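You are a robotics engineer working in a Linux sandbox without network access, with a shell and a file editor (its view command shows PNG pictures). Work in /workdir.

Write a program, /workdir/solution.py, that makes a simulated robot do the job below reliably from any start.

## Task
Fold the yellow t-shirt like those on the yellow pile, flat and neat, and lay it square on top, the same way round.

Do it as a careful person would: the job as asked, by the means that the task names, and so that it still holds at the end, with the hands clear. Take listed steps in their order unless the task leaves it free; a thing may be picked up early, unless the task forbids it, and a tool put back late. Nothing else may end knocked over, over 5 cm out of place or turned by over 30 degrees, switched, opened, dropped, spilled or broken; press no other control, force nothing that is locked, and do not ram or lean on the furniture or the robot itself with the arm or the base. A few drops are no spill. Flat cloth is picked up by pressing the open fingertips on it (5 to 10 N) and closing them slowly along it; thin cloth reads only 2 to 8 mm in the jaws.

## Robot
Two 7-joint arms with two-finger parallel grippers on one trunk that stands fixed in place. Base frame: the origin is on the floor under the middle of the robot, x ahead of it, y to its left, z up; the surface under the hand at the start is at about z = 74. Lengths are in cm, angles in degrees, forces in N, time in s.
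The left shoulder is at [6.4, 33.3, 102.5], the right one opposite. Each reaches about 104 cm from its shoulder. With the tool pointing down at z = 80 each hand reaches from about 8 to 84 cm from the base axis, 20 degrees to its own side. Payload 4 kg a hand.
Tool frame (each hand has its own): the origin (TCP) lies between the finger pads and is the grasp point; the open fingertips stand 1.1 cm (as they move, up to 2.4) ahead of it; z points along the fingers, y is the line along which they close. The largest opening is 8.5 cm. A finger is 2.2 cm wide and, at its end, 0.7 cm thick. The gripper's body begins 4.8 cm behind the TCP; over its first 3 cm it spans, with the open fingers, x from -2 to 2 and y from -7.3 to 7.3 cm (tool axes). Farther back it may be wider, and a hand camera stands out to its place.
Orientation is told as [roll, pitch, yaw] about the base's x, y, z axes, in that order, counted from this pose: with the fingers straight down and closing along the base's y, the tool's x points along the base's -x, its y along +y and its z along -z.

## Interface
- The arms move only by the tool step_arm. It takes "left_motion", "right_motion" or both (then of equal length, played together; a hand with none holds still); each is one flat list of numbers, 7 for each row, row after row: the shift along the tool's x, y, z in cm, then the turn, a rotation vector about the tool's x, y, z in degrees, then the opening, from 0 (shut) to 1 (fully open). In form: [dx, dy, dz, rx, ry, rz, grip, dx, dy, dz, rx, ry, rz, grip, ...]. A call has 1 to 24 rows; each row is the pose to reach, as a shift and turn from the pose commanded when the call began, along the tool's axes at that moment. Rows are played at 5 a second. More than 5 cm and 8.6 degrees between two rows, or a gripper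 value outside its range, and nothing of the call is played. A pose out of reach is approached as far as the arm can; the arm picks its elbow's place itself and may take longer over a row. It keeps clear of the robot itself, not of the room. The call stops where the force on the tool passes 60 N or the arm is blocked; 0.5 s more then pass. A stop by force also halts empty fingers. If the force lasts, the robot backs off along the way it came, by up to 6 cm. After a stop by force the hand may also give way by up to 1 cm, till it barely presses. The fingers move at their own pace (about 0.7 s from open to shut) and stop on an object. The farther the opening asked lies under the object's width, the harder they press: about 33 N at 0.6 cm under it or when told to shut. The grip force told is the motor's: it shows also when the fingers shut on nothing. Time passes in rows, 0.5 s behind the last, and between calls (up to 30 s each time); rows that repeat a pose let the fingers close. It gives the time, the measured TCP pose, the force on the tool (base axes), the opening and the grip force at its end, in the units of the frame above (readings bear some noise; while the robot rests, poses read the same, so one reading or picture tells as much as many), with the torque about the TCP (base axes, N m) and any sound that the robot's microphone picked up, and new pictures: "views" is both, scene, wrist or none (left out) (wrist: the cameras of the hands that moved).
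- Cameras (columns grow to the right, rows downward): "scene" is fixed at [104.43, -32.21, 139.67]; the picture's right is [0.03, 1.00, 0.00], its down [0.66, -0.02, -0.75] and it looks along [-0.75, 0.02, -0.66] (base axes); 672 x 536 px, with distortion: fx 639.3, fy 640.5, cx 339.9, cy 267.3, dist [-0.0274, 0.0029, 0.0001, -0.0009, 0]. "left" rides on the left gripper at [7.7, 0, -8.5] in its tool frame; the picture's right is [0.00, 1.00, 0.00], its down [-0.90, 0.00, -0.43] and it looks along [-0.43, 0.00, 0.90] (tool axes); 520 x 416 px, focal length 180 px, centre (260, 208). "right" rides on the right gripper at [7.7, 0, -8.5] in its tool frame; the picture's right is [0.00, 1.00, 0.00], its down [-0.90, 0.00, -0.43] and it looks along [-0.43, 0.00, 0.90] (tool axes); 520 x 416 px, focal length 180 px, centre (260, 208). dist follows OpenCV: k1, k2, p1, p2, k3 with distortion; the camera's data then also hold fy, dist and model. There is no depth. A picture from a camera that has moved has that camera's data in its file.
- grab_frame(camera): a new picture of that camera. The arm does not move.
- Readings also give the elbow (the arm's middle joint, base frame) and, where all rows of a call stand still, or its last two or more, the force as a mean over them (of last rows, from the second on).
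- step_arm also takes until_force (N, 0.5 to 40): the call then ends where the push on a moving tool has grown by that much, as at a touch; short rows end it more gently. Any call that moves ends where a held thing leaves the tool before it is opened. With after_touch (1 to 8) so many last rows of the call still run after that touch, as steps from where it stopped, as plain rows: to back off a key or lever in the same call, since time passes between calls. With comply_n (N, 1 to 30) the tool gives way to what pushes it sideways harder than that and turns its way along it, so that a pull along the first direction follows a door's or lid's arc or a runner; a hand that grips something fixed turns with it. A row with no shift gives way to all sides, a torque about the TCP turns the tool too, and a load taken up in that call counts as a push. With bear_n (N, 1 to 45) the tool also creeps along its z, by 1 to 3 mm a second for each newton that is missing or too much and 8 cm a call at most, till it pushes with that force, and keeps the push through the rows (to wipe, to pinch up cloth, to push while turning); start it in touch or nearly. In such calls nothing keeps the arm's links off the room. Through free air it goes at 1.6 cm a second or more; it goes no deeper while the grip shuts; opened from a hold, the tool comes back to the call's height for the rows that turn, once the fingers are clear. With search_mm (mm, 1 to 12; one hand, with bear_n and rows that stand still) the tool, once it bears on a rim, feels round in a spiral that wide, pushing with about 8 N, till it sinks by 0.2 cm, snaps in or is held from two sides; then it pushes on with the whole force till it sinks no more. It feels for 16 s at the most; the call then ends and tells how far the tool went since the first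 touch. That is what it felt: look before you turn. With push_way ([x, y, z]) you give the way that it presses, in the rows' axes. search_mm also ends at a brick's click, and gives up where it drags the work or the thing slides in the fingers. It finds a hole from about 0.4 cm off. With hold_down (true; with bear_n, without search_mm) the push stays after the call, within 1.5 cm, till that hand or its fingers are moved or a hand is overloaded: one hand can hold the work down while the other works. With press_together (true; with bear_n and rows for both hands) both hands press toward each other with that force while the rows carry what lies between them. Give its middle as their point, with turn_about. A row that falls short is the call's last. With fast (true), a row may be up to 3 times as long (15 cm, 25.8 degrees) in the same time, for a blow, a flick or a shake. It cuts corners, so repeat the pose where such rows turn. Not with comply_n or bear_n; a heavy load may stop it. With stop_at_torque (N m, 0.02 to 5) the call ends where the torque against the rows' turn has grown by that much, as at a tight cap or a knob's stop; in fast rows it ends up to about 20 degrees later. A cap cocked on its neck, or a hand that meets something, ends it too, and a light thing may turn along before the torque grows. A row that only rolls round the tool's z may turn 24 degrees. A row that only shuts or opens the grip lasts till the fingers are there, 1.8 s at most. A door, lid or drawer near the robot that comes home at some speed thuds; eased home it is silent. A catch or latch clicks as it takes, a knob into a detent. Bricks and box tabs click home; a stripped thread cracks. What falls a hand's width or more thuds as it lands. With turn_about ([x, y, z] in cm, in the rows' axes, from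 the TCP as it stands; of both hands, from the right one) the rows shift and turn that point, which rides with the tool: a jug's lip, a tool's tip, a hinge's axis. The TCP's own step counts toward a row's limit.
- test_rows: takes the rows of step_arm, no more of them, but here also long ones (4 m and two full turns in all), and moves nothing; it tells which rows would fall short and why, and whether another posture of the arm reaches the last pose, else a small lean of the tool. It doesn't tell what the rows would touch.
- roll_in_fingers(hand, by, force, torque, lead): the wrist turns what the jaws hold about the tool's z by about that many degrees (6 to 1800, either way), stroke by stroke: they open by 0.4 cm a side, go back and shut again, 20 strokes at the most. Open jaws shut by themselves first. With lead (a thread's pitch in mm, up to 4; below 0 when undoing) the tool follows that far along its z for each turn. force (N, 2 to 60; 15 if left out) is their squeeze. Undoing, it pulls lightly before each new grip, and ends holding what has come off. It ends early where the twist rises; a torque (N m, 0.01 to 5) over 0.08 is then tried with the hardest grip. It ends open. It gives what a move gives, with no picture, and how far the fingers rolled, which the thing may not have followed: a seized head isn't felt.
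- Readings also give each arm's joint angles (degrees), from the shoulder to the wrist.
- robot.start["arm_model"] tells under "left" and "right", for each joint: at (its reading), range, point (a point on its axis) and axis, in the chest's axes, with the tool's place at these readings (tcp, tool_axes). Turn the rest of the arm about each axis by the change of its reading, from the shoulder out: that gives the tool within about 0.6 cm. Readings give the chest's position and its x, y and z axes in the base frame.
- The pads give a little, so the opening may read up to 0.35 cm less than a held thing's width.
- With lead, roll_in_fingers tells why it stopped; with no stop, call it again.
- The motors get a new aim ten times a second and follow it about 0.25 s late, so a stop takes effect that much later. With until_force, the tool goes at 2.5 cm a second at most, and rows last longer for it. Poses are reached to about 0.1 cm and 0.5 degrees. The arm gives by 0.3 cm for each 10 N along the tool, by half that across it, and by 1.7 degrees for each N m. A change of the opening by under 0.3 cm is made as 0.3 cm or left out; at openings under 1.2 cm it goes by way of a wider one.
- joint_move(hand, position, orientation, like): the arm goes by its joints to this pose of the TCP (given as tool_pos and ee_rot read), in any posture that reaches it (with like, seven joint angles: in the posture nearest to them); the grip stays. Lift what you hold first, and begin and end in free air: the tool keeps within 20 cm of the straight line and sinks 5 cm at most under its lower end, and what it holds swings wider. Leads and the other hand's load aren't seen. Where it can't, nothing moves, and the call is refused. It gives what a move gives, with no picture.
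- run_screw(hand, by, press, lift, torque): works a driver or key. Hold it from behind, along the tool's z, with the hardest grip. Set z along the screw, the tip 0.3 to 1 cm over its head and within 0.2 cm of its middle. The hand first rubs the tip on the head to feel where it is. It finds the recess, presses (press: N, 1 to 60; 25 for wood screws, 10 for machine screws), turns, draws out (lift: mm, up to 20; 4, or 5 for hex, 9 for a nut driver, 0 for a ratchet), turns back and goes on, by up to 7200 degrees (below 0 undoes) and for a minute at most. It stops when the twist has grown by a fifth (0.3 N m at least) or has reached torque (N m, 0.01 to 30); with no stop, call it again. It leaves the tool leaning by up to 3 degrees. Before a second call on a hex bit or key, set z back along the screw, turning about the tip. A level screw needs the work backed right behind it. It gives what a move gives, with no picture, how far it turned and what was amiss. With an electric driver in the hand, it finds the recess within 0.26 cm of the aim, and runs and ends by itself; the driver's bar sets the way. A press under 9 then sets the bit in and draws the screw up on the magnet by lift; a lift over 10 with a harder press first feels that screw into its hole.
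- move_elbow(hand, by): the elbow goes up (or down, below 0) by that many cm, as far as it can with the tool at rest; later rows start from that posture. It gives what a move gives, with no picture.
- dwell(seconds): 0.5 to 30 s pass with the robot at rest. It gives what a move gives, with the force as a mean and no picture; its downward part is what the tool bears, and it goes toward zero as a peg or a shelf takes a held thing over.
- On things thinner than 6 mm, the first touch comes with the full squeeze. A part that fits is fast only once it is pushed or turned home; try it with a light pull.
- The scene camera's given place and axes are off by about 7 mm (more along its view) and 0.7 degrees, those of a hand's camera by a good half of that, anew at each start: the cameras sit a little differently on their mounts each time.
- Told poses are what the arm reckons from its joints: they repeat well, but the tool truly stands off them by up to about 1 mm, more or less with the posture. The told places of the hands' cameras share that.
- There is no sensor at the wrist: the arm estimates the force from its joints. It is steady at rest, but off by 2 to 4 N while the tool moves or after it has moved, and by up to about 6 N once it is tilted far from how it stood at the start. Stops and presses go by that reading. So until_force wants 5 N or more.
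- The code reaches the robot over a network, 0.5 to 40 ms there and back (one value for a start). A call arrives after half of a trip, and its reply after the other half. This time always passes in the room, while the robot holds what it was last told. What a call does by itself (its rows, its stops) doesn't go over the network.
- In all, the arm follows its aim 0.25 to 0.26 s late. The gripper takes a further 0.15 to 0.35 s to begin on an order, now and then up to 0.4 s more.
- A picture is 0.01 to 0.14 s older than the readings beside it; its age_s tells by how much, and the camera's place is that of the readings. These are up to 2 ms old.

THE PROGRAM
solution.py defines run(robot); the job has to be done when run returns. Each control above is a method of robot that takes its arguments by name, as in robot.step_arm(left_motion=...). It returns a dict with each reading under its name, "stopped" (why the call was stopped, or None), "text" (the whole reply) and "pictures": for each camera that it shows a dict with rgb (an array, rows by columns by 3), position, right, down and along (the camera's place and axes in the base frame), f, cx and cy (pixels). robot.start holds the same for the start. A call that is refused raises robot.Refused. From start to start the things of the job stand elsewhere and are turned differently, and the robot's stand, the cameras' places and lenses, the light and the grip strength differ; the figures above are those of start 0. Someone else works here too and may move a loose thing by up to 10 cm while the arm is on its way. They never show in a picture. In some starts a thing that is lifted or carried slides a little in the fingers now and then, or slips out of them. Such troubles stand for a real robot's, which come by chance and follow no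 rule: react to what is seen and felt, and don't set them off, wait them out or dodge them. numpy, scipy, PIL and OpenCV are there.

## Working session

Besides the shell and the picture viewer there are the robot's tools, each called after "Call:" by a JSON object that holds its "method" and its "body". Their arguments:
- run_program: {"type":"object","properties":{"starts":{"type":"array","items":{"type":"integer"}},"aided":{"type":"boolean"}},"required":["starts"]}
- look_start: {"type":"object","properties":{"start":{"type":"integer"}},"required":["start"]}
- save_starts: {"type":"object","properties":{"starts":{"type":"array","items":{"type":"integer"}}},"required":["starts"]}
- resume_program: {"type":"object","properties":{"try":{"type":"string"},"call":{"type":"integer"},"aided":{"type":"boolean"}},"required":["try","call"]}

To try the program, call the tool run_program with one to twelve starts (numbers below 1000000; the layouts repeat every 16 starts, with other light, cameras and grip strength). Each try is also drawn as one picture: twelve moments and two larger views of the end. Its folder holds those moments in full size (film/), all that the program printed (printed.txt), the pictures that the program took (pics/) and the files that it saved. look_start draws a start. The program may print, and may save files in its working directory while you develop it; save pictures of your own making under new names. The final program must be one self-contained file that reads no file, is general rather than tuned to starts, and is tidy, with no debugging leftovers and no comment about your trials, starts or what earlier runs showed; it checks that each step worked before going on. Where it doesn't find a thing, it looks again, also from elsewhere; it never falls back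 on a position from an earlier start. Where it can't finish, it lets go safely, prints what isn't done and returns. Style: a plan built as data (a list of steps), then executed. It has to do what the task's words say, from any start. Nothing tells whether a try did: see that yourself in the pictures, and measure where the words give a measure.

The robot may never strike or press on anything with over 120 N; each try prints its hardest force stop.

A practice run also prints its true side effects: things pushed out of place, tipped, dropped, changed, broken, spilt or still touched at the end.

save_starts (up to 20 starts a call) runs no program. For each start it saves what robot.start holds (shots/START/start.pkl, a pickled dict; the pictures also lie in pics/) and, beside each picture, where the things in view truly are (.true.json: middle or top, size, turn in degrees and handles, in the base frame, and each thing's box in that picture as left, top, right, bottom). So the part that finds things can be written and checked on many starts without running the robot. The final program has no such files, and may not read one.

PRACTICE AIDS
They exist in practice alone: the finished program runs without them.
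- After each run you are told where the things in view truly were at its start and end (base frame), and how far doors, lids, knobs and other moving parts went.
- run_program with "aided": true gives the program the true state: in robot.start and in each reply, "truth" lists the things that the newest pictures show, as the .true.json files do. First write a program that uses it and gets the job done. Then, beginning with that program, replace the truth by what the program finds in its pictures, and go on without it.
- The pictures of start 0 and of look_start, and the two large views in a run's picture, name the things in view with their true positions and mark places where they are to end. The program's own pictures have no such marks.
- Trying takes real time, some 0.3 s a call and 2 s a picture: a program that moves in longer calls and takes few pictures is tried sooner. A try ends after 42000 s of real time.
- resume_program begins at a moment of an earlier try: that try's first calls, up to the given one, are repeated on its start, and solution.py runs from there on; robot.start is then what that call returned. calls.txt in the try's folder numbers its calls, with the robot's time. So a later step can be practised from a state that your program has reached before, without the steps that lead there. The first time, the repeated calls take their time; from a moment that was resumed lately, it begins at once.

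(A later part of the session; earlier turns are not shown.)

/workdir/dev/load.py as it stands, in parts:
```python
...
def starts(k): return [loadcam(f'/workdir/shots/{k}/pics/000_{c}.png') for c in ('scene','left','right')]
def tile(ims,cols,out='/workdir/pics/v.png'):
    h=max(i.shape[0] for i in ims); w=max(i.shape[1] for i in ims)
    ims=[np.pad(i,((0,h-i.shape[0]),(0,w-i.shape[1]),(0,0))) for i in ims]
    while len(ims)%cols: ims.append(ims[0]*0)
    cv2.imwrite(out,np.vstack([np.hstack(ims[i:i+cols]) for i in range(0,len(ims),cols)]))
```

Call:
{"method": "run_program", "body": {"starts": [1,2,3,4,5,7,8,10,11,12,13,14], "aided": true}}

```text
start 1: the program ran to its end; ended at 420 s after 186 calls; force stops 0; side effects: none; picture: runs/006_start1/film.png
truly, at the start (base frame, cm): yellow t-shirt middle [66.6, -35.8, 76.6], its own corners (two of the hem, then the upper outer ends) [[67.6, -37.4, 74.1], [68.5, -30.8, 74.1], [69.1, -26.6, 74.5], [67.1, -45.7, 74.1]], the middle of its top edge [73.8, -26.8, 74.1], 24% lying open; folded yellow t-shirt middle [42.7, -72.1, 79.2], turned -145.0 degrees; folded yellow t-shirt middle [42.7, -72.6, 75.0], turned -146.0 degrees
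truly, at the end (base frame, cm): yellow t-shirt middle [69.2, -35.5, 75.0], its own corners (two of the hem, then the upper outer ends) [[79.3, -15.8, 75.6], [84.3, -26.8, 75.1], [59.7, -46.1, 74.8], [60.4, -34.8, 76.1]], the middle of its top edge [54.9, -48.3, 74.2], 49% lying open; folded yellow t-shirt middle [42.7, -72.1, 79.2], turned -145.0 degrees
Could not spread the shirt face down: the shirt lies tangled.
Could not spread the shirt face down: the shirt lies face up.
Could not fold the shirt in half: the fingers found no hold.
Not done: pick up the shirt; draw the shirt out; open the shirt out; spread the shirt face down; fold in one side; fold in the other side; fold the shirt in half; bring the pile in reach of both hands; lay the shirt on the pile.

start 2: the program ran to its end; ended at 206 s after 84 calls; force stops 0; side effects: none; picture: runs/006_start2/film.png
truly, at the start (base frame, cm): yellow t-shirt middle [59.9, -32.5, 76.6], its own corners (two of the hem, then the upper outer ends) [[61.1, -34.0, 74.1], [61.3, -27.3, 74.1], [61.4, -23.1, 74.5], [61.4, -42.3, 74.1]], the middle of its top edge [66.1, -22.9, 74.1], 24% lying open; folded yellow t-shirt middle [42.4, -68.7, 79.2], turned -168.0 degrees; folded yellow t-shirt middle [42.5, -69.3, 77.1], turned -167.0 degrees; folded yellow t-shirt middle [42.9, -68.6, 75.0], turned -170.0 degrees
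truly, at the end (base frame, cm): yellow t-shirt middle [68.9, -39.3, 75.1], its own corners (two of the hem, then the upper outer ends) [[81.6, -21.7, 75.2], [85.8, -35.7, 74.3], [72.8, -53.8, 74.4], [63.6, -34.7, 77.3]], the middle of its top edge [57.7, -47.8, 74.4], 61% lying open; folded yellow t-shirt middle [42.4, -68.7, 79.2], turned -168.0 degrees; folded yellow t-shirt middle [42.5, -69.3, 77.1], turned -167.0 degrees; folded yellow t-shirt middle [42.9, -68.6, 75.0], turned -170.0 degrees
Could not spread the shirt face down: stopped in row 3 (right hand): the held thing left the tool; the commanded pose is now the measured one.
Could not spread the shirt face down: the shirt lies tangled.
Not done: pick up the shirt; draw the shirt out; open the shirt out; spread the shirt face down; fold in one side; fold in the other side; fold the shirt in half; bring the pile in reach of both hands; lay the shirt on the pile.

start 3: the program ran to its end; ended at 343 s after 167 calls; force stops 0; side effects: wj pile was pushed out of place; wj tee is still touched; picture: runs/006_start3/film.png
truly, at the start (base frame, cm): yellow t-shirt middle [63.3, -42.4, 76.6], its own corners (two of the hem, then the upper outer ends) [[64.6, -43.8, 74.1], [64.2, -37.1, 74.1], [63.9, -32.9, 74.5], [65.8, -52.0, 74.1]], the middle of its top edge [68.6, -32.2, 74.1], 24% lying open; folded yellow t-shirt middle [50.3, -70.9, 79.2], turned -141.0 degrees; folded yellow t-shirt middle [50.5, -72.1, 77.1], turned -140.0 degrees; folded yellow t-shirt middle [50.3, -71.4, 75.0], turned -143.0 degrees
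truly, at the end (base frame, cm): yellow t-shirt middle [54.6, -67.1, 81.3], its own corners (two of the hem, then the upper outer ends) [[61.3, -62.4, 80.9], [53.1, -74.2, 80.4], [46.3, -72.7, 81.9], [66.2, -62.1, 76.6]], the middle of its top edge [61.2, -77.8, 78.7], 31% lying open; folded yellow t-shirt middle [53.6, -66.9, 79.2], turned -119.0 degrees; folded yellow t-shirt middle [54.2, -67.2, 77.1], turned -119.0 degrees; folded yellow t-shirt middle [54.4, -66.7, 75.0], turned -119.0 degrees
Could not put the pile back: there is no room for the fingers beside the pile.
Not done: put the pile back.

start 4: the program ran to its end; ended at 161 s after 80 calls; force stops 0; side effects: wj tee on the floor; picture: runs/006_start4/film.png
truly, at the start (base frame, cm): yellow t-shirt middle [65.3, -46.4, 76.6], its own corners (two of the hem, then the upper outer ends) [[65.8, -48.2, 74.1], [68.7, -42.2, 74.1], [70.5, -38.4, 74.5], [62.8, -56.0, 74.1]], the middle of its top edge [74.9, -40.0, 74.1], 24% lying open; folded yellow t-shirt middle [45.0, -80.5, 79.2], turned -128.0 degrees; folded yellow t-shirt middle [46.2, -81.0, 77.1], turned -127.0 degrees; folded yellow t-shirt middle [46.0, -80.3, 75.0], turned -130.0 degrees
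truly, at the end (base frame, cm): yellow t-shirt middle [65.1, -5.1, 1.2], its own corners (two of the hem, then the upper outer ends) [[62.3, 10.2, 1.5], [58.3, -14.0, 4.0], [61.2, -25.6, 0.1], [80.5, 11.0, 0.1]], the middle of its top edge [74.6, -7.2, 0.2], 47% lying open; folded yellow t-shirt middle [45.0, -80.5, 79.2], turned -128.0 degrees; folded yellow t-shirt middle [46.2, -81.0, 77.1], turned -127.0 degrees; folded yellow t-shirt middle [46.0, -80.3, 75.0], turned -130.0 degrees
Could not draw the shirt out: stopped in row 16 (right hand): the held thing left the tool; the commanded pose is now the measured one.
Could not pick up the shirt: the fingers found no hold.
Could not pick up the shirt: the fingers found no hold.
Could not pick up the shirt: the fingers found no hold.
Could not pick up the shirt: the fingers found no hold.
Not done: pick up the shirt; draw the shirt out; open the shirt out; spread the shirt face down; fold in one side; fold in the other side; fold the shirt in half; bring the pile in reach of both hands; lay the shirt on the pile.

start 5: the program ran to its end; ended at 305 s after 148 calls; force stops 0; side effects: wj pile was pushed out of place; wj pile is still touched; picture: runs/006_start5/film.png
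truly, at the start (base frame, cm): yellow t-shirt middle [60.1, -48.2, 76.6], its own corners (two of the hem, then the upper outer ends) [[60.2, -50.1, 74.1], [64.3, -44.9, 74.1], [66.9, -41.6, 74.5], [55.5, -57.0, 74.1]], the middle of its top edge [70.9, -44.1, 74.1], 24% lying open; folded yellow t-shirt middle [41.3, -68.4, 79.2], turned -108.0 degrees; folded yellow t-shirt middle [41.8, -69.2, 77.1], turned -107.0 degrees; folded yellow t-shirt middle [41.4, -68.5, 75.0], turned -109.0 degrees
truly, at the end (base frame, cm): yellow t-shirt middle [36.4, -58.0, 81.5], its own corners (two of the hem, then the upper outer ends) [[41.9, -51.5, 81.1], [37.0, -68.4, 80.1], [39.3, -64.4, 80.7], [42.6, -55.3, 80.2]], the middle of its top edge [48.1, -63.2, 78.0], 32% lying open; folded yellow t-shirt middle [35.5, -57.9, 79.0], turned -109.0 degrees; folded yellow t-shirt middle [36.1, -58.9, 77.1], turned -108.0 degrees; folded yellow t-shirt middle [36.1, -58.8, 75.0], turned -111.0 degrees
Could not put the pile back: there is no room for the fingers beside the pile.
Not done: put the pile back.

start 7: the program ran to its end; ended at 287 s after 127 calls; force stops 0; side effects: none; picture: runs/006_start7/film.png
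truly, at the start (base frame, cm): yellow t-shirt middle [65.9, -41.1, 76.6], its own corners (two of the hem, then the upper outer ends) [[66.7, -42.8, 74.1], [68.5, -36.4, 74.1], [69.7, -32.3, 74.5], [65.1, -51.0, 74.1]], the middle of its top edge [74.3, -33.2, 74.1], 24% lying open; folded yellow t-shirt middle [41.8, -70.6, 79.2], turned -152.0 degrees; folded yellow t-shirt middle [41.8, -71.8, 77.1], turned -151.0 degrees; folded yellow t-shirt middle [42.1, -70.8, 75.0], turned -153.0 degrees
truly, at the end (base frame, cm): yellow t-shirt middle [84.4, -31.1, 74.7], its own corners (two of the hem, then the upper outer ends) [[73.8, -53.4, 74.2], [60.8, -29.4, 75.2], [77.0, -11.0, 75.1], [88.5, -40.0, 75.5]], the middle of its top edge [96.2, -27.3, 74.9], 70% lying open; folded yellow t-shirt middle [41.8, -70.6, 79.2], turned -152.0 degrees; folded yellow t-shirt middle [41.8, -71.8, 77.1], turned -151.0 degrees; folded yellow t-shirt middle [42.1, -70.8, 75.0], turned -153.0 degrees
Could not spread the shirt face down: the shirt lies tangled.
Could not spread the shirt face down: the fingers found no hold.
Could not spread the shirt face down: the fingers found no hold.
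Not done: pick up the shirt; draw the shirt out; open the shirt out; spread the shirt face down; fold in one side; fold in the other side; fold the shirt in half; bring the pile in reach of both hands; lay the shirt on the pile.

start 8: the program ran to its end; ended at 329 s after 157 calls; force stops 0; side effects: none; picture: runs/006_start8/film.png
truly, at the start (base frame, cm): yellow t-shirt middle [64.9, 20.4, 76.6], its own corners (two of the hem, then the upper outer ends) [[66.7, 19.7, 74.1], [63.6, 25.6, 74.1], [61.7, 29.4, 74.5], [71.0, 12.6, 74.1]], the middle of its top edge [65.6, 31.9, 74.1], 24% lying open; folded yellow t-shirt middle [70.5, -21.8, 79.2], turned -91.0 degrees; folded yellow t-shirt middle [71.6, -22.0, 77.1], turned -90.0 degrees; folded yellow t-shirt middle [70.9, -21.7, 75.0], turned -93.0 degrees
truly, at the end (base frame, cm): yellow t-shirt middle [70.5, -22.2, 80.8], its own corners (two of the hem, then the upper outer ends) [[77.5, -10.1, 74.2], [79.1, -31.5, 75.8], [75.7, -21.7, 81.2], [68.2, -15.3, 81.0]], the middle of its top edge [81.4, -21.3, 78.2], 31% lying open; folded yellow t-shirt middle [68.7, -21.9, 79.2], turned -88.0 degrees
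Could not clear the working place: stopped in row 3 (right hand): the held thing left the tool; the commanded pose is now the measured one.
The shirt lies folded on the pile.

start 10: the program ran to its end; ended at 319 s after 156 calls; force stops 0; side effects: none; picture: runs/006_start10/film.png
truly, at the start (base frame, cm): yellow t-shirt middle [63.4, -6.5, 76.6], its own corners (two of the hem, then the upper outer ends) [[65.2, -7.0, 74.1], [61.5, -1.5, 74.1], [59.1, 2.0, 74.5], [70.4, -13.5, 74.1]], the middle of its top edge [62.7, 5.0, 74.1], 24% lying open; folded yellow t-shirt middle [67.7, -48.5, 79.2], turned -105.0 degrees; folded yellow t-shirt middle [68.5, -49.4, 77.1], turned -104.0 degrees; folded yellow t-shirt middle [68.0, -48.6, 75.0], turned -106.0 degrees
truly, at the end (base frame, cm): yellow t-shirt middle [68.9, -50.0, 81.3], its own corners (two of the hem, then the upper outer ends) [[81.6, -41.1, 74.2], [74.2, -62.4, 79.1], [69.3, -54.4, 80.7], [70.5, -49.8, 81.6]], the middle of its top edge [76.4, -52.0, 81.0], 29% lying open; folded yellow t-shirt middle [67.1, -48.0, 79.2], turned -109.0 degrees; folded yellow t-shirt middle [68.5, -48.7, 77.1], turned -106.0 degrees; folded yellow t-shirt middle [68.0, -48.2, 75.0], turned -108.0 degrees; returns tray middle [74.0, 47.0, 77.5], turned -86.0 degrees
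The shirt lies folded on the pile.

start 11: the program ran to its end; ended at 205 s after 88 calls; force stops 0; side effects: none; picture: runs/006_start11/film.png
truly, at the start (base frame, cm): yellow t-shirt middle [63.8, -27.7, 76.6], its own corners (two of the hem, then the upper outer ends) [[64.4, -29.5, 74.1], [66.7, -23.2, 74.1], [68.1, -19.2, 74.5], [62.2, -37.5, 74.1]], the middle of its top edge [72.7, -20.4, 74.1], 24% lying open; folded yellow t-shirt middle [42.6, -68.3, 79.2], turned -164.0 degrees; folded yellow t-shirt middle [42.8, -68.9, 77.1], turned -163.0 degrees; folded yellow t-shirt middle [43.1, -68.1, 75.0], turned -165.0 degrees
truly, at the end (base frame, cm): yellow t-shirt middle [69.9, -34.6, 74.9], its own corners (two of the hem, then the upper outer ends) [[57.9, -38.9, 74.2], [57.6, -55.3, 74.2], [82.5, -38.0, 74.1], [77.6, -15.6, 74.3]], the middle of its top edge [83.9, -22.4, 74.6], 68% lying open; folded yellow t-shirt middle [42.6, -68.3, 79.2], turned -164.0 degrees; folded yellow t-shirt middle [42.8, -68.9, 77.1], turned -163.0 degrees; folded yellow t-shirt middle [43.1, -68.1, 75.0], turned -165.0 degrees
Could not spread the shirt face down: stopped in row 6 (left hand): the held thing left the tool; the commanded pose is now the measured one.
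Could not spread the shirt face down: the shirt lies face up.
Not done: pick up the shirt; draw the shirt out; open the shirt out; spread the shirt face down; fold in one side; fold in the other side; fold the shirt in half; bring the pile in reach of both hands; lay the shirt on the pile.

start 12: the program ran to its end; ended at 283 s after 114 calls; force stops 0; side effects: none; picture: runs/006_start12/film.png
truly, at the start (base frame, cm): yellow t-shirt middle [64.1, -39.9, 76.6], its own corners (two of the hem, then the upper outer ends) [[65.3, -41.4, 74.1], [65.4, -34.7, 74.1], [65.5, -30.5, 74.5], [65.8, -49.7, 74.1]], the middle of its top edge [70.2, -30.2, 74.1], 24% lying open; folded yellow t-shirt middle [49.7, -71.1, 79.2], turned -140.0 degrees; folded yellow t-shirt middle [50.0, -72.2, 77.1], turned -139.0 degrees; folded yellow t-shirt middle [49.8, -71.5, 75.0], turned -142.0 degrees
truly, at the end (base frame, cm): yellow t-shirt middle [76.0, -36.5, 75.0], its own corners (two of the hem, then the upper outer ends) [[86.4, -51.8, 74.2], [94.0, -37.3, 75.9], [75.6, -14.0, 76.5], [66.5, -53.1, 74.1]], the middle of its top edge [60.7, -29.0, 74.2], 67% lying open; folded yellow t-shirt middle [49.8, -71.0, 79.2], turned -141.0 degrees; folded yellow t-shirt middle [49.8, -71.6, 75.0], turned -141.0 degrees
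Could not spread the shirt face down: stopped in row 10 (right hand): the held thing left the tool; the commanded pose is now the measured one.
Could not spread the shirt face down: the shirt lies tangled.
Could not spread the shirt face down: the shirt lies face up.
Not done: pick up the shirt; draw the shirt out; open the shirt out; spread the shirt face down; fold in one side; fold in the other side; fold the shirt in half; bring the pile in reach of both hands; lay the shirt on the pile.

start 13: the program ran to its end; ended at 247 s after 109 calls; force stops 0; side effects: none; picture: runs/006_start13/film.png
truly, at the start (base frame, cm): yellow t-shirt middle [64.3, -40.3, 76.6], its own corners (two of the hem, then the upper outer ends) [[64.3, -42.2, 74.1], [68.4, -36.9, 74.1], [70.9, -33.5, 74.5], [59.9, -49.2, 74.1]], the middle of its top edge [74.9, -36.0, 74.1], 24% lying open; folded yellow t-shirt middle [46.8, -70.9, 79.2], turned -131.0 degrees; folded yellow t-shirt middle [47.9, -71.6, 77.1], turned -130.0 degrees; folded yellow t-shirt middle [47.6, -70.9, 75.0], turned -132.0 degrees
truly, at the end (base frame, cm): yellow t-shirt middle [81.4, -29.8, 75.4], its own corners (two of the hem, then the upper outer ends) [[71.4, -48.2, 74.2], [60.3, -29.1, 74.2], [82.9, -9.9, 75.7], [94.1, -32.3, 74.1]], the middle of its top edge [80.4, -24.6, 75.0], 55% lying open; folded yellow t-shirt middle [46.8, -70.9, 79.2], turned -131.0 degrees; folded yellow t-shirt middle [47.9, -71.6, 77.1], turned -130.0 degrees; folded yellow t-shirt middle [47.6, -70.9, 75.0], turned -132.0 degrees
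Could not open the shirt out: the hem's other corner does not show.
Could not spread the shirt face down: the shirt lies tangled.
Could not spread the shirt face down: the shirt lies tangled.
Not done: pick up the shirt; draw the shirt out; open the shirt out; spread the shirt face down; fold in one side; fold in the other side; fold the shirt in half; bring the pile in reach of both hands; lay the shirt on the pile.

start 14: the program ran to its end; ended at 338 s after 169 calls; force stops 0; side effects: none; picture: runs/006_start14/film.png
truly, at the start (base frame, cm): yellow t-shirt middle [58.0, -49.2, 76.6], its own corners (two of the hem, then the upper outer ends) [[58.2, -51.1, 74.1], [62.0, -45.6, 74.1], [64.3, -42.1, 74.5], [54.2, -58.3, 74.1]], the middle of its top edge [68.4, -44.3, 74.1], 24% lying open; folded yellow t-shirt middle [32.3, -78.6, 79.2], turned -107.0 degrees; folded yellow t-shirt middle [32.9, -79.3, 77.1], turned -105.0 degrees; folded yellow t-shirt middle [32.5, -78.7, 75.0], turned -108.0 degrees
truly, at the end (base frame, cm): yellow t-shirt middle [33.8, -78.9, 81.5], its own corners (two of the hem, then the upper outer ends) [[44.9, -90.1, 74.2], [42.3, -73.4, 80.4], [34.3, -75.1, 83.7], [31.4, -77.1, 83.3]], the middle of its top edge [39.0, -82.5, 80.4], 30% lying open; folded yellow t-shirt middle [32.7, -78.4, 79.2], turned -103.0 degrees; folded yellow t-shirt middle [33.3, -79.1, 77.1], turned -102.0 degrees; folded yellow t-shirt middle [32.8, -78.7, 75.0], turned -104.0 degrees
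Could not open the shirt out: stopped in row 4 (left hand): the held thing left the tool; the commanded pose is now the measured one.
Could not put the pile back: stopped in row 3 (right hand): the held thing left the tool; the commanded pose is now the measured one.
Not done: put the pile back.
```

```bash
cd /workdir; for k in 3 5; do cut -c1-260 runs/006_start$k/log.txt | grep -v "^   truth" | sed 's/np.float64//g'; done
```

```text
start 3 {'bear': 0, 'taut': 1, 'lays': 3, 'least': 0, 'shift': 0.5, 'small': 2.5, 'sweep': 2.0, 'half': -1, 'margin': 0.5, 'wide': 4.5, 'final': 2.5, 'first': 1}
== map the table t=0.0 call 0
== find the pile t=3.0 call 3
   pile candidates [([43.3, -61.8], [18.4, 21.9], (0.23))]
[9] t=12.6 pile [50.1, -71.0] -50.4 expected [50.1, -70.4] size [17.6, 21.8] misfit 0.25 top 6.1 truth [([50.3, -70.9, 79.2], -51.0), ([50.5, -72.1, 77.1], -50.0), ([50.3, -71.4, 75.0], -53.0)]
== choose the working place t=12.6 call 9
   PLACES spot [-18.1, 24.3] up -91 cost 2.7; pile [43.5, 34.5] to [38.0, 11.5] own [-3.0, -23.5] cost 3.4 reach 101; early 0.2 late 0.0
== clear the working place t=12.6 call 9
== pick up the shirt t=12.6 call 9
   pinch right at [65.7, -30.3, 74.4] touch ((0.14), 0.7) F 0.2 5.8 width 0.55 t=25.0
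== draw the shirt out t=25.0 call 16
   pinch left at [72.4, -25.3, 74.9] touch ((-0.04), 2.1) F 1.4 7.2 width 0.53 t=45.1
== open the shirt out t=45.1 call 25
   diagonal [-7.0, 15.0] turn -20 cost 0.6 span 40.2
[27] laid, turn 43 t=53.1 
    l: [71.8, -17.3, 75.9] head -8 lean 26 roll -0 F[-0.8, 0.1, 0.3] w0.24 q[54, 77, 50, 34, -38, 57, -25] 
    r: [88.5, -53.8, 75.8] head 14 lean 30 roll -0 F[-0.9, -0.4, 0.4] w0.29 q[-30, 82, -54, 29, 41, 54, 27]
   corner [9.4, 35.6] 27.6
   pinch right at [55.9, -37.7, 74.4] touch ((-0.09), 0.3) F -1.3 6.6 width 0.35 t=69.7
== spread the shirt face down t=69.7 call 35
   tauten 26.1 -> 31.7 taut False F [-2.5, -2.2, -0.2] [1.7, 4.5, -1.5]
[39] laid, turn 83 t=82.6 
    l: [72.2, -11.4, 75.5] head -4 lean 18 roll 0 F[5.4, -4.6, 1.3] w0.24 q[48, 76, 48, 32, -40, 65, -23] 
    r: [94.7, -33.5, 75.3] head 20 lean 34 roll -0 F[-7.4, 6.7, 0.0] w0.44 q[-13, 84, -53, 23, 43, 49, 19]
[42] t=89.0 FLAT 0 flaw 3.03 max 8.8 wrinkles 0.14 sleeves -16.0 16.8 area 931 face up False at [3.9, -0.5]
   pinch left at [61.8, -42.4, 75.1] touch ((0.14), 2.0) F 0.4 5.5 width 0.0 t=101.4
   pinch right at [66.0, -49.5, 74.6] touch ((-0.14), 1.4) F -1.3 4.8 width 0.44 t=101.4
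   pinch left at [62.4, -42.1, 75.1] touch ((0.15), 2.8) F 0.0 7.6 width 0.15 t=109.0
   tauten 7.9 -> 10.7 taut True F [1.9, -3.1, 0.1] [-0.4, 2.5, -0.9]
[54] laid, turn 16 t=122.2 
    l: [54.7, -44.2, 75.5] head -48 lean 40 roll -0 F[1.8, -2.0, 0.3] w0.15 q[72, 80, 46, 36, -49, 34, 4] 
    r: [61.4, -51.0, 75.4] head -17 lean -22 roll 0 F[0.5, 1.4, 0.8] w0.4 q[-25, 77, -35, 30, 31, 100, -9]
   TIGHT 56 2.7
[57] t=127.6 FLAT 1 flaw 1.99 max 4.3 wrinkles 0.15 sleeves -13.6 13.4 area 967 face up False at [-2.3, -0.5]
   pinch left at [78.2, -14.0, 75.1] touch ((-0.03), 1.7) F 0.2 5.6 width 0.4 t=139.6
   pinch right at [91.5, -32.4, 74.9] touch ((-0.06), 0.0) F -0.5 2.7 width 0.29 t=139.6
   tauten 23.3 -> 26.6 taut False F [1.5, -2.5, -0.7] [-2.6, 1.5, 0.0]
[65] laid, turn 7 t=152.1 
    l: [74.1, -13.0, 75.3] head -46 lean 20 roll -0 F[1.4, -1.1, 0.9] w0.4 q[40, 76, 40, 29, -48, 63, 26] 
    r: [92.7, -31.9, 75.6] head 1 lean 28 roll 0 F[-2.4, 3.3, 0.1] w0.29 q[-6, 78, -33, 29, 38, 50, -11]
[68] t=156.6 FLAT 2 flaw 1.44 max 3.1 wrinkles 0.14 sleeves -15.0 17.7 area 1124 face up False at [0.9, -0.6]
== fold in one side t=156.6 call 69
   pinch right at [52.0, -32.7, 74.4] touch ((-0.02), 1.2) F 0.7 10.0 width 0.35 t=163.9
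   fold in: y 33.2 edge 17.5 held 13.3 to [4.7, 33.7]
[74] folded over t=166.6 
    l: [48.1, 14.0, 106.1] head -25 lean 12 roll -0 F[0.3, 0.2, -0.7] w8.51 q[73, 18, 67, 90, -20, 72, 20] 
    r: [58.9, -40.3, 75.0] head 47 lean -0 roll -0 F[-1.6, 1.3, -0.9] w0.35 q[-31, 57, -42, 85, 42, 55, 24]
   crease excess 0.3
[78] t=171.0 SIDE 1 0 [8.7, 15.0, 14.6, 14.0, 13.3, 12.2, 11.0, 9.9, 9.7, 7.9, -0.7] other [12.1, 14.4, 15.2, 15.3, 13.7, 10.9]
   pinch right at [72.8, -13.5, 74.4] touch ((-0.01), 0.7) F -0.9 4.6 width 0.24 t=178.3
   fold in: y 4.9 edge 15.0 held 11.9 to [6.1, 4.9]
[83] folded over t=179.7 
    l: [48.1, 14.0, 106.1] head -25 lean 12 roll -0 F[-0.1, 0.2, -1.4] w8.51 q[73, 18, 67, 90, -20, 72, 20] 
    r: [77.9, -18.3, 74.8] head 47 lean 6 roll -0 F[-1.8, 1.2, 0.9] w0.24 q[5, 74, -22, 30, 18, 73, 31]
[86] t=183.3 SIDE 1 1 [8.4, 8.3, 9.2, 10.3, 10.6, 10.8, 10.2, 10.3, 10.1, 8.6, 0.0] other [10.9, 14.4, 15.2, 15.3, 13.7, 10.8]
== fold in the other side t=183.3 call 87
   pinch right at [72.3, -50.5, 74.4] touch ((0.19), 1.6) F 1.4 6.4 width 0.77 t=194.3
   fold in: y 32.2 edge 14.0 held 10.2 to [-7.2, 32.7]
[92] folded over t=196.2 
    l: [48.1, 14.0, 106.1] head -25 lean 12 roll -0 F[-0.1, -0.8, -0.3] w8.51 q[73, 18, 67, 90, -20, 72, 20] 
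    r: [68.4, -47.7, 75.1] head 47 lean -0 roll -0 F[-0.6, -0.2, 1.8] w0.44 q[-23, 63, -25, 57, 25, 65, 47]
   crease excess 2.1
[97] t=201.8 SIDE -1 0 [2.6, 14.3, 14.2, 13.4, 12.2, 11.4, 10.0, 8.1, 5.2, 6.1, 5.5] other [8.0, 9.9, 12.6, 11.9, 13.1, 3.4]
   pinch right at [89.6, -33.6, 75.0] touch ((-0.11), 3.3) F 2.6 7.0 width 0.44 t=213.8
   fold in: y 8.0 edge 14.6 held 11.7 to [-6.3, 8.0]
[102] folded over t=215.9 
    l: [48.1, 14.0, 106.1] head -25 lean 12 roll -0 F[-0.5, 0.7, 0.0] w8.51 q[73, 18, 67, 90, -20, 72, 20] 
    r: [84.8, -29.2, 75.0] head 47 lean 20 roll -0 F[-0.1, 0.5, 4.3] w0.29 q[-4, 75, 1, 28, -18, 65, 57]
[105] t=220.1 SIDE -1 1 [0.8, 7.4, 8.5, 9.8, 10.2, 9.9, 9.3, 8.3, 5.9, 6.3, 5.5] other [8.7, 10.6, 12.9, 11.9, 13.1, 3.2]
== fold the shirt in half t=220.1 call 106
   strip 20.5 x 39.9 misfit 1.05 max 1.6 at [-0.7, 2.8]
   pinch left at [78.1, -16.8, 75.3] touch ((-0.31), 0.6) F -0.9 5.4 width 0.24 t=229.1
   pinch right at [83.9, -31.8, 74.9] touch ((-0.39), -0.1) F -1.4 5.2 width 0.35 t=229.1
   pinch left at [77.6, -17.3, 75.3] touch ((-0.38), 4.6) F -0.9 8.7 width 0.35 t=239.7
[115] folded over t=244.1 
    l: [52.9, -37.8, 75.7] head -55 lean 29 roll -0 F[-0.1, 1.8, -1.0] w0.33 q[70, 74, 43, 43, -53, 46, 19] 
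    r: [66.2, -47.1, 76.1] head -39 lean -12 roll 0 F[0.7, 1.2, 0.5] w0.35 q[-11, 67, 16, 43, -19, 83, -16]
[118] t=249.6 PACKAGE [21.7, 20.8] misfit 0.68 max 2.8 min -2.4
== bring the pile in reach of both hands t=249.6 call 119
[121] t=251.6 pile [50.1, -71.0] -50.5 expected [50.1, -71.0] size [17.6, 21.8] misfit 0.11 top 6.1 truth [([50.3, -70.9, 79.2], -51.0), ([50.5, -72.1, 77.1], -50.0), ([50.3, -71.4, 75.0], -53.0)]
   push [-3.0, -23.5] from [59.6, -82.4] roll 0 lean 0
[127] pushed, blocked False t=271.0 
    l: [48.0, 14.0, 105.9] head -25 lean 12 roll 0 F[0.4, -0.4, 0.3] w8.47 q[76, 20, 72, 90, -23, 73, 23] 
    r: [45.4, -60.5, 75.5] head -51 lean 0 roll 0 F[1.4, -3.2, 6.1] w4.6 q[-21, 44, 22, 100, -24, 41, 5]
[131] t=275.3 pile [36.1, -51.0] -47.6 expected [37.5, -51.0] size [17.6, 21.8] misfit 0.09 top 6.1 truth [([36.3, -50.9, 79.2], -48.0), ([36.7, -51.8, 77.1], -47.0), ([37.2, -51.9, 75.0], -48.0)]
== lay the shirt on the pile t=275.3 call 132
   pinch left at [61.7, -31.5, 75.6] touch ((-0.49), 1.7) F 1.5 6.7 width 0.64 t=288.8
   pinch right at [71.3, -43.4, 75.2] touch ((-0.31), 2.5) F -0.3 6.0 width 0.68 t=288.8
   held at [[7.4, 6.1], [-7.7, 4.7]]
[138] hanging t=292.8 
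    l: [50.5, -55.6, 97.7] head -83 lean 70 roll 0 F[1.5, 2.4, -1.1] w0.64 q[57, 72, 10, 30, -80, 32, 79] 
    r: [38.5, -64.9, 98.3] head -148 lean 1 roll 0 F[3.4, 1.3, -0.4] w0.59 q[-14, 26, 47, 87, -19, 75, -85]
[139] laid, turn -93 t=296.9 
    l: [38.8, -42.7, 82.9] head -148 lean 17 roll -30 F[1.3, 1.0, 0.9] w0.59 q[67, 63, 22, 51, -54, 48, 123] 
    r: [26.7, -52.0, 82.2] head -148 lean -22 roll -0 F[1.4, 0.3, 4.0] w0.64 q[-42, 23, 34, 137, -53, 44, -28]
[143] t=302.6 ON PILE x [-13.8, 12.3] y [-11.2, 12.0] half [9.3, 11.5] print None
== put the pile back t=302.6 call 145
[147] t=303.4 pile [36.6, -51.8] -42.4 expected [36.1, -51.0] size [17.6, 21.8] misfit 1.45 top 6.1 truth [([36.3, -50.9, 79.2], -48.0), ([36.7, -51.8, 77.1], -47.0), ([37.2, -51.9, 75.0], -48.0)]
   push [4.6, 23.0] from [25.7, -41.8] roll 30 lean 9
[153] pushed, blocked False t=321.6 
    l: [48.1, 14.1, 105.9] head -25 lean 12 roll 0 F[0.1, 0.1, -0.7] w8.51 q[78, 23, 80, 90, -29, 76, 28] 
    r: [41.4, -62.3, 75.6] head -43 lean 9 roll 30 F[-2.8, 3.4, 0.8] w2.49 q[-22, 46, -6, 107, 54, 45, -68]
[157] t=324.4 pile [53.2, -69.9] -32.9 expected [50.5, -70.6] size [17.6, 21.8] misfit 1.28 top 6.1 truth [([53.6, -66.9, 79.2], -29.0), ([54.2, -67.2, 77.1], -29.0), ([54.4, -66.7, 75.0], -29.0)]
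   push [2.6, -0.5] from [60.1, -59.3] roll 0 lean 10
   SETBACK there is no room for the fingers beside the pile
[160] setback t=330.7 
    l: [48.2, 14.0, 105.9] head -25 lean 12 roll 0 F[0.7, 0.8, 0.2] w8.51 q[78, 23, 80, 90, -29, 76, 28] 
    r: [60.5, -59.3, 80.6] head -123 lean 10 roll -0 F[2.4, 1.0, 4.9] w3.61 q[-6, 55, 33, 66, -19, 65, -89]
[164] t=337.2 pile [53.1, -70.0] -32.7 expected [53.2, -69.9] size [17.6, 21.8] misfit 1.13 top 6.1 truth [([53.6, -66.9, 79.2], -29.0), ([54.2, -67.2, 77.1], -29.0), ([54.4, -66.7, 75.0], -29.0)]
   push [2.5, -0.5] from [59.9, -59.4] roll 0 lean 10
END 343.4 ['put the pile back']
start 5 {'bear': 0, 'taut': 0, 'lays': 3, 'least': 0, 'shift': 1.2, 'small': 3.0, 'sweep': 2.0, 'half': -1, 'margin': 0.5, 'wide': 3.5, 'final': 1.0, 'first': -1}
== map the table t=0.0 call 0
== find the pile t=3.2 call 3
   pile candidates [([30.3, -64.8], [19.1, 23.3], (0.3))]
[9] t=13.5 pile [42.0, -68.5] -17.2 expected [41.4, -68.2] size [18.5, 22.8] misfit 0.28 top 5.95 truth [([41.3, -68.4, 79.2], -18.0), ([41.8, -69.2, 77.1], -17.0), ([41.4, -68.5, 75.0], -19.0)]
== choose the working place t=13.5 call 9
   PLACES spot [-18.3, 24.4] up -92 cost 3.2; pile [45.7, 23.9] to [42.9, 12.5] own [-7.8, -8.7] cost 2.6 reach 100; early 2.7 late 0.0
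== clear the working place t=13.5 call 9
== pick up the shirt t=13.5 call 9
   pinch right at [70.6, -40.6, 74.4] touch ((-0.08), 1.6) F -1.5 5.4 width 0.29 t=29.0
== draw the shirt out t=29.0 call 16
   pinch left at [67.1, -29.5, 74.9] touch ((-0.19), 4.5) F 1.8 9.9 width 0.51 t=50.4
== open the shirt out t=50.4 call 25
   diagonal [-4.0, 15.0] turn -20 cost 0.7 span 37.8
[27] laid, turn 33 t=58.2 
    l: [72.4, -19.6, 75.9] head -19 lean 26 roll -0 F[1.3, 1.0, -1.7] w0.26 q[51, 77, 41, 30, -33, 54, -16] 
    r: [87.0, -54.5, 75.8] head 2 lean 24 roll 0 F[0.3, -0.4, -1.9] w0.29 q[-27, 79, -45, 30, 41, 56, 9]
   corner [16.2, 37.4] 28.9
   pinch right at [51.6, -37.5, 74.4] touch ((-0.06), 0.1) F -1.3 8.5 width 0.26 t=70.2
== spread the shirt face down t=70.2 call 35
[37] laid, turn 92 t=79.3 
    l: [76.1, -16.1, 75.6] head -16 lean 28 roll -0 F[3.0, -2.2, 0.6] w0.26 q[48, 77, 41, 31, -33, 51, -16] 
    r: [95.0, -36.7, 75.7] head 18 lean 36 roll 0 F[-0.6, -0.3, -0.3] w0.26 q[-17, 83, -51, 30, 42, 44, 17]
[40] t=85.1 FLAT 0 flaw 0.83 max 2.6 wrinkles 0.16 sleeves -22.3 19.6 area 1319 face up False at [-1.5, -1.6]
   pinch left at [56.5, -43.5, 75.1] touch ((-0.14), 1.4) F 2.1 5.7 width 0.48 t=97.4
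   pinch right at [66.9, -55.8, 74.4] touch ((-0.04), 1.7) F -1.0 4.3 width 0.45 t=97.4
[46] laid, turn 2 t=108.0 
    l: [53.8, -44.9, 75.7] head -46 lean 38 roll 0 F[-0.4, -1.1, 0.0] w0.29 q[70, 81, 40, 27, -35, 41, -10] 
    r: [64.8, -56.7, 74.9] head -46 lean -2 roll 0 F[0.9, 0.5, -0.5] w0.35 q[-35, 65, -32, 57, 30, 68, -40]
[49] t=113.2 FLAT 1 flaw 0.53 max 1.7 wrinkles 0.14 sleeves -17.4 18.8 area 1324 face up False at [0.5, -0.2]
   pinch left at [77.0, -15.5, 74.9] touch ((-0.19), 3.2) F 1.5 5.5 width 0.32 t=125.4
   pinch right at [95.5, -35.0, 75.0] touch ((-0.1), -0.4) F -1.1 3.1 width 0.29 t=125.4
[55] laid, turn -2 t=136.0 
    l: [76.5, -16.6, 75.5] head -49 lean 28 roll -0 F[-0.4, -0.7, 0.8] w0.32 q[38, 76, 29, 30, -43, 52, 32] 
    r: [94.7, -36.3, 75.4] head -13 lean 32 roll 0 F[1.3, -1.8, -0.4] w0.29 q[-5, 80, -31, 25, 46, 49, -28]
[58] t=142.0 FLAT 2 flaw 0.36 max 1.2 wrinkles 0.08 sleeves -20.8 19.9 area 1440 face up False at [0.0, 1.3]
== fold in one side t=142.0 call 59
   pinch right at [74.6, -61.0, 74.6] touch ((-0.11), 1.6) F -1.8 5.6 width 0.64 t=154.0
   fold in: y 33.4 edge 20.7 held 16.8 to [-1.2, 34.6]
[64] folded over t=156.5 
    l: [47.8, 13.2, 106.1] head -26 lean 12 roll 0 F[1.2, 1.7, -1.1] w8.51 q[64, 14, 50, 89, -14, 70, 14] 
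    r: [62.2, -48.9, 75.4] head 42 lean 0 roll 0 F[0.9, -1.8, 2.5] w0.38 q[-37, 62, -45, 74, 44, 62, 29]
   crease excess -1.4
[68] t=161.7 SIDE -1 0 [6.4, 15.5, 14.4, 13.2, 11.6, 9.7, 8.5, 8.2, 8.2, 8.4, 8.0] other [14.8, 15.7, 16.0, 19.3, 20.1, 11.4]
   pinch right at [91.6, -38.7, 75.0] touch ((-0.14), 1.3) F -0.6 4.2 width 0.48 t=173.5
   fold in: y 5.8 edge 15.3 held 11.9 to [-6.1, 5.8]
[73] folded over t=175.8 
    l: [47.8, 13.2, 106.1] head -26 lean 12 roll 0 F[2.5, 1.4, -1.3] w8.51 q[64, 14, 50, 89, -14, 70, 14] 
    r: [86.7, -33.3, 75.0] head 36 lean 22 roll -0 F[1.4, -2.1, 0.0] w0.48 q[-12, 77, -29, 28, 15, 61, 39]
[76] t=179.4 SIDE -1 1 [1.3, 7.5, 9.3, 9.5, 9.3, 8.6, 8.7, 8.5, 8.4, 8.6, 8.0] other [15.5, 15.9, 16.2, 18.6, 20.1, 11.4]
== fold in the other side t=179.4 call 77
   pinch right at [50.5, -34.0, 74.4] touch ((0.11), 1.0) F -1.5 8.0 width 0.51 t=190.4
   fold in: y 33.2 edge 20.0 held 15.9 to [2.1, 34.4]
[82] folded over t=193.3 
    l: [47.8, 13.2, 106.1] head -26 lean 12 roll 0 F[2.1, 1.4, -1.0] w8.51 q[64, 14, 50, 89, -14, 70, 14] 
    r: [59.9, -46.2, 75.1] head 42 lean -0 roll 0 F[2.1, -0.5, 0.7] w0.32 q[-27, 53, -24, 82, 26, 51, 37]
   crease excess 0.1
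[86] t=197.9 SIDE 1 0 [10.0, 17.7, 15.2, 12.8, 10.5, 10.0, 9.6, 9.4, 9.3, 9.2, 8.9] other [0.8, 9.3, 9.2, 8.7, 8.9, 8.9]
   pinch right at [72.6, -17.3, 74.4] touch ((0.05), 1.0) F -0.8 4.5 width 0.26 t=203.7
   fold in: y 5.7 edge 17.3 held 13.8 to [4.2, 5.7]
[91] folded over t=205.6 
    l: [47.8, 13.2, 106.1] head -26 lean 12 roll 0 F[-0.8, 0.9, 0.5] w8.51 q[64, 14, 50, 89, -14, 70, 13] 
    r: [79.9, -25.6, 74.9] head 42 lean 7 roll -0 F[-0.4, -0.8, 3.8] w0.26 q[4, 73, 0, 30, -5, 72, 40]
[94] t=211.0 SIDE 1 1 [8.6, 8.6, 9.1, 10.0, 10.1, 10.0, 9.6, 9.4, 9.3, 9.2, 8.8] other [2.4, 10.9, 10.6, 9.0, 8.9, 8.9]
== fold the shirt in half t=211.0 call 95
   strip 18.9 x 42.7 misfit 0.48 max 1.1 at [-0.6, 2.4]
   pinch left at [79.6, -22.6, 75.3] touch ((-0.47), -0.5) F 1.0 7.5 width 0.29 t=223.5
   pinch right at [87.4, -35.0, 74.9] touch ((-0.3), 1.4) F -2.7 3.0 width 0.38 t=223.5
[100] folded over t=228.8 
    l: [51.8, -46.5, 76.3] head -49 lean 40 roll 0 F[0.1, 1.9, 0.1] w0.29 q[72, 80, 41, 31, -38, 37, -4] 
    r: [62.8, -57.3, 75.8] head -1 lean 0 roll 0 F[0.4, -1.4, 0.7] w0.35 q[-21, 56, 5, 66, -5, 58, 25]
[103] t=234.7 PACKAGE [21.6, 23.2] misfit 0.47 max 0.8 min -1.5
== bring the pile in reach of both hands t=234.7 call 104
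[106] t=235.8 pile [42.0, -68.5] -17.0 expected [42.0, -68.5] size [18.5, 22.8] misfit 0.11 top 5.95 truth [([41.3, -68.4, 79.2], -18.0), ([41.8, -69.2, 77.1], -17.0), ([41.4, -68.5, 75.0], -19.0)]
   push [-1.7, -8.7] from [56.6, -73.0] roll 0 lean 0
[110] pushed, blocked False t=246.9 
    l: [47.8, 13.1, 106.3] head -26 lean 12 roll 0 F[2.2, -0.6, -0.8] w8.51 q[69, 16, 59, 89, -17, 72, 17] 
    r: [46.4, -68.1, 75.1] head -17 lean 0 roll -0 F[0.1, -1.9, -1.8] w4.48 q[-35, 48, 12, 87, -12, 46, 34]
[114] t=249.9 pile [34.3, -65.1] -17.2 expected [34.2, -64.4] size [18.5, 22.8] misfit 0.12 top 5.95 truth [([33.6, -64.9, 79.2], -18.0), ([34.2, -65.7, 77.1], -16.0), ([34.2, -65.2, 75.0], -20.0)]
   push [-6.8, -0.4] from [30.5, -77.5] roll 0 lean 0
[118] pushed, blocked False t=261.1 
    l: [47.8, 13.1, 106.3] head -26 lean 12 roll 0 F[3.7, 1.0, -0.8] w8.51 q[69, 16, 59, 89, -17, 72, 16] 
    r: [32.9, -68.5, 75.4] head -107 lean 0 roll 0 F[1.0, -0.8, -0.7] w4.51 q[-35, 42, 26, 107, -28, 38, -29]
[122] t=264.2 pile [36.0, -58.2] -16.5 expected [36.0, -58.5] size [18.5, 22.8] misfit 0.1 top 5.95 truth [([35.2, -58.2, 79.2], -16.0), ([35.8, -59.0, 77.1], -16.0), ([35.8, -59.0, 75.0], -19.0)]
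== lay the shirt on the pile t=264.2 call 123
   pinch left at [61.6, -38.3, 75.6] touch ((-0.16), 1.5) F 0.9 7.8 width 0.61 t=276.6
   pinch right at [71.0, -50.3, 75.0] touch ((-0.16), 2.3) F -0.8 5.3 width 0.77 t=276.6
   held at [[7.4, 4.2], [-7.7, 4.5]]
[129] hanging t=280.2 
    l: [51.1, -55.0, 100.9] head -83 lean 71 roll 0 F[-0.2, 1.1, -0.1] w0.58 q[52, 69, -9, 32, -61, 27, 76] 
    r: [46.8, -69.6, 101.4] head -105 lean 0 roll 0 F[0.5, -0.6, 0.7] w0.67 q[-28, 35, 29, 62, -16, 87, -52]
[130] laid, turn -55 t=282.8 
    l: [31.1, -49.1, 82.4] head -105 lean 34 roll -0 F[2.5, -0.4, 3.4] w0.58 q[69, 71, 16, 31, -43, 56, 55] 
    r: [26.9, -63.5, 81.9] head -105 lean -12 roll 0 F[0.9, -1.1, 1.0] w0.67 q[-46, 32, 24, 110, -25, 53, -20]
[134] t=289.3 ON PILE x [-11.8, 11.6] y [-11.6, 14.2] half [9.7, 12.0] print [-0.3, -1.4]
== put the pile back t=289.3 call 136
[138] t=290.9 pile [38.4, -59.9] -9.5 expected [36.0, -58.2] size [18.5, 22.8] misfit 1.42 top 5.95 truth [([35.2, -58.1, 79.2], -16.0), ([35.8, -59.0, 77.1], -16.0), ([35.8, -59.0, 75.0], -19.0)]
   push [1.0, 4.9] from [23.4, -57.4] roll -5 lean 10
   SETBACK there is no room for the fingers beside the pile
[141] setback t=295.8 
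    l: [47.7, 13.3, 106.1] head -26 lean 12 roll -0 F[-1.2, 0.6, 0.7] w8.51 q[66, 14, 53, 90, -14, 70, 14] 
    r: [23.4, -57.5, 79.9] head -9 lean 10 roll -5 F[1.4, 1.2, 2.0] w4.48 q[-42, 24, 32, 136, -48, 32, 105]
[145] t=301.5 pile [38.4, -60.4] -6.6 expected [38.4, -59.9] size [18.5, 22.8] misfit 1.25 top 5.95 truth [([35.5, -57.9, 79.2], -18.0), ([36.1, -58.9, 77.1], -18.0), ([36.0, -58.8, 75.0], -21.0)]
   push [0.9, 4.5] from [23.2, -58.6] roll 0 lean 10
END 305.4 ['put the pile back']
```

```bash
cd /workdir; ls runs/006_start5 runs/006_start5/pics | tr '\n' ' '; cat > dev/vs.py <<'EOF'
import sys,glob,cv2,numpy as np,os
def tile(ims,cols,out='/workdir/pics/v.png'):
    h=max(i.shape[0] for i in ims); w=max(i.shape[1] for i in ims)
    ims=[np.pad(i,((0,h-i.shape[0]),(0,w-i.shape[1]),(0,0))) for i in ims]
    while len(ims)%cols: ims.append(ims[0]*0)
    cv2.imwrite(out,np.vstack([np.hstack(ims[i:i+cols]) for i in range(0,len(ims),cols)]))
b,ks,kinds=sys.argv[1],sys.argv[2].split(','),sys.argv[3].split(',')
cols=int(sys.argv[4]) if len(sys.argv)>4 else 6
ims=[]
for k in ks:
    for f in sorted(glob.glob(f'/workdir/runs/{b}_start{k}/v*.png')):
        if f[:-4].split('_')[-1] in kinds:
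            im=cv2.imread(f); cv2.putText(im,k+' '+os.path.basename(f)[1:-4],(3,14),0,.5,(255,255,255),1); ims.append(im)
tile(ims,cols,sys.argv[5] if len(sys.argv)>5 else '/workdir/pics/v.png'); print(len(ims))
EOF
python3 dev/vs.py 006 5 tip,tail,corner,flat,crease,side,package,stacked 5
```

```text
runs/006_start5: calls.txt film film.png log.txt map.png pics printed.txt solution.py v009_pile.png v011_tip.png v020_tail.png v030_corner.png v040_flat.png v049_flat.png v058_flat.png v065_crease.png v068_side.png v076_side.png v083_crease.png v086_side.png v094_side.png v103_package.png v106_pile.png v114_pile.png v122_pile.png v134_stacked.png v138_pile.png v145_pile.png  runs/006_start5/pics: 000_left.json 000_left.png 000_right.json 000_right.png 000_scene.json 000_scene.png 002_left.json 002_left.png 003_right.json 003_right.png 011_right.json 011_right.png 013_right.json 013_right.png 020_scene.json 020_scene.png 025_left.json 025_left.png 032_scene.json 032_scene.png 039_right.json 039_right.png 045_scene.json 045_scene.png 052_right.json 052_right.png 065_right.json 065_right.png 077_right.json 077_right.png 078_scene.json 078_scene.png 085_right.json 085_right.png 088_right.json 088_right.png 098_right.json 098_right.png 099_scene.json 099_scene.png 106_right.json 106_right.png 109_right.json 109_right.png 118_right.json 118_right.png 119_scene.json 119_scene.png 128_right.json 128_right.png 129_scene.json 129_scene.png 131_right.json 131_right.png 136_scene.json 136_scene.png 139_right.json 139_right.png 145_scene.json 145_scene.png 148_right.json 148_right.png 149_scene.json 149_scene.png 156_scene.json 156_scene.png 158_scene.json 158_scene.png 161_right.json 161_right.png 162_left.json 162_left.png 163_scene.json 163_scene.png 165_right.json 165_right.png 172_right.json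 172_right.png 14
```

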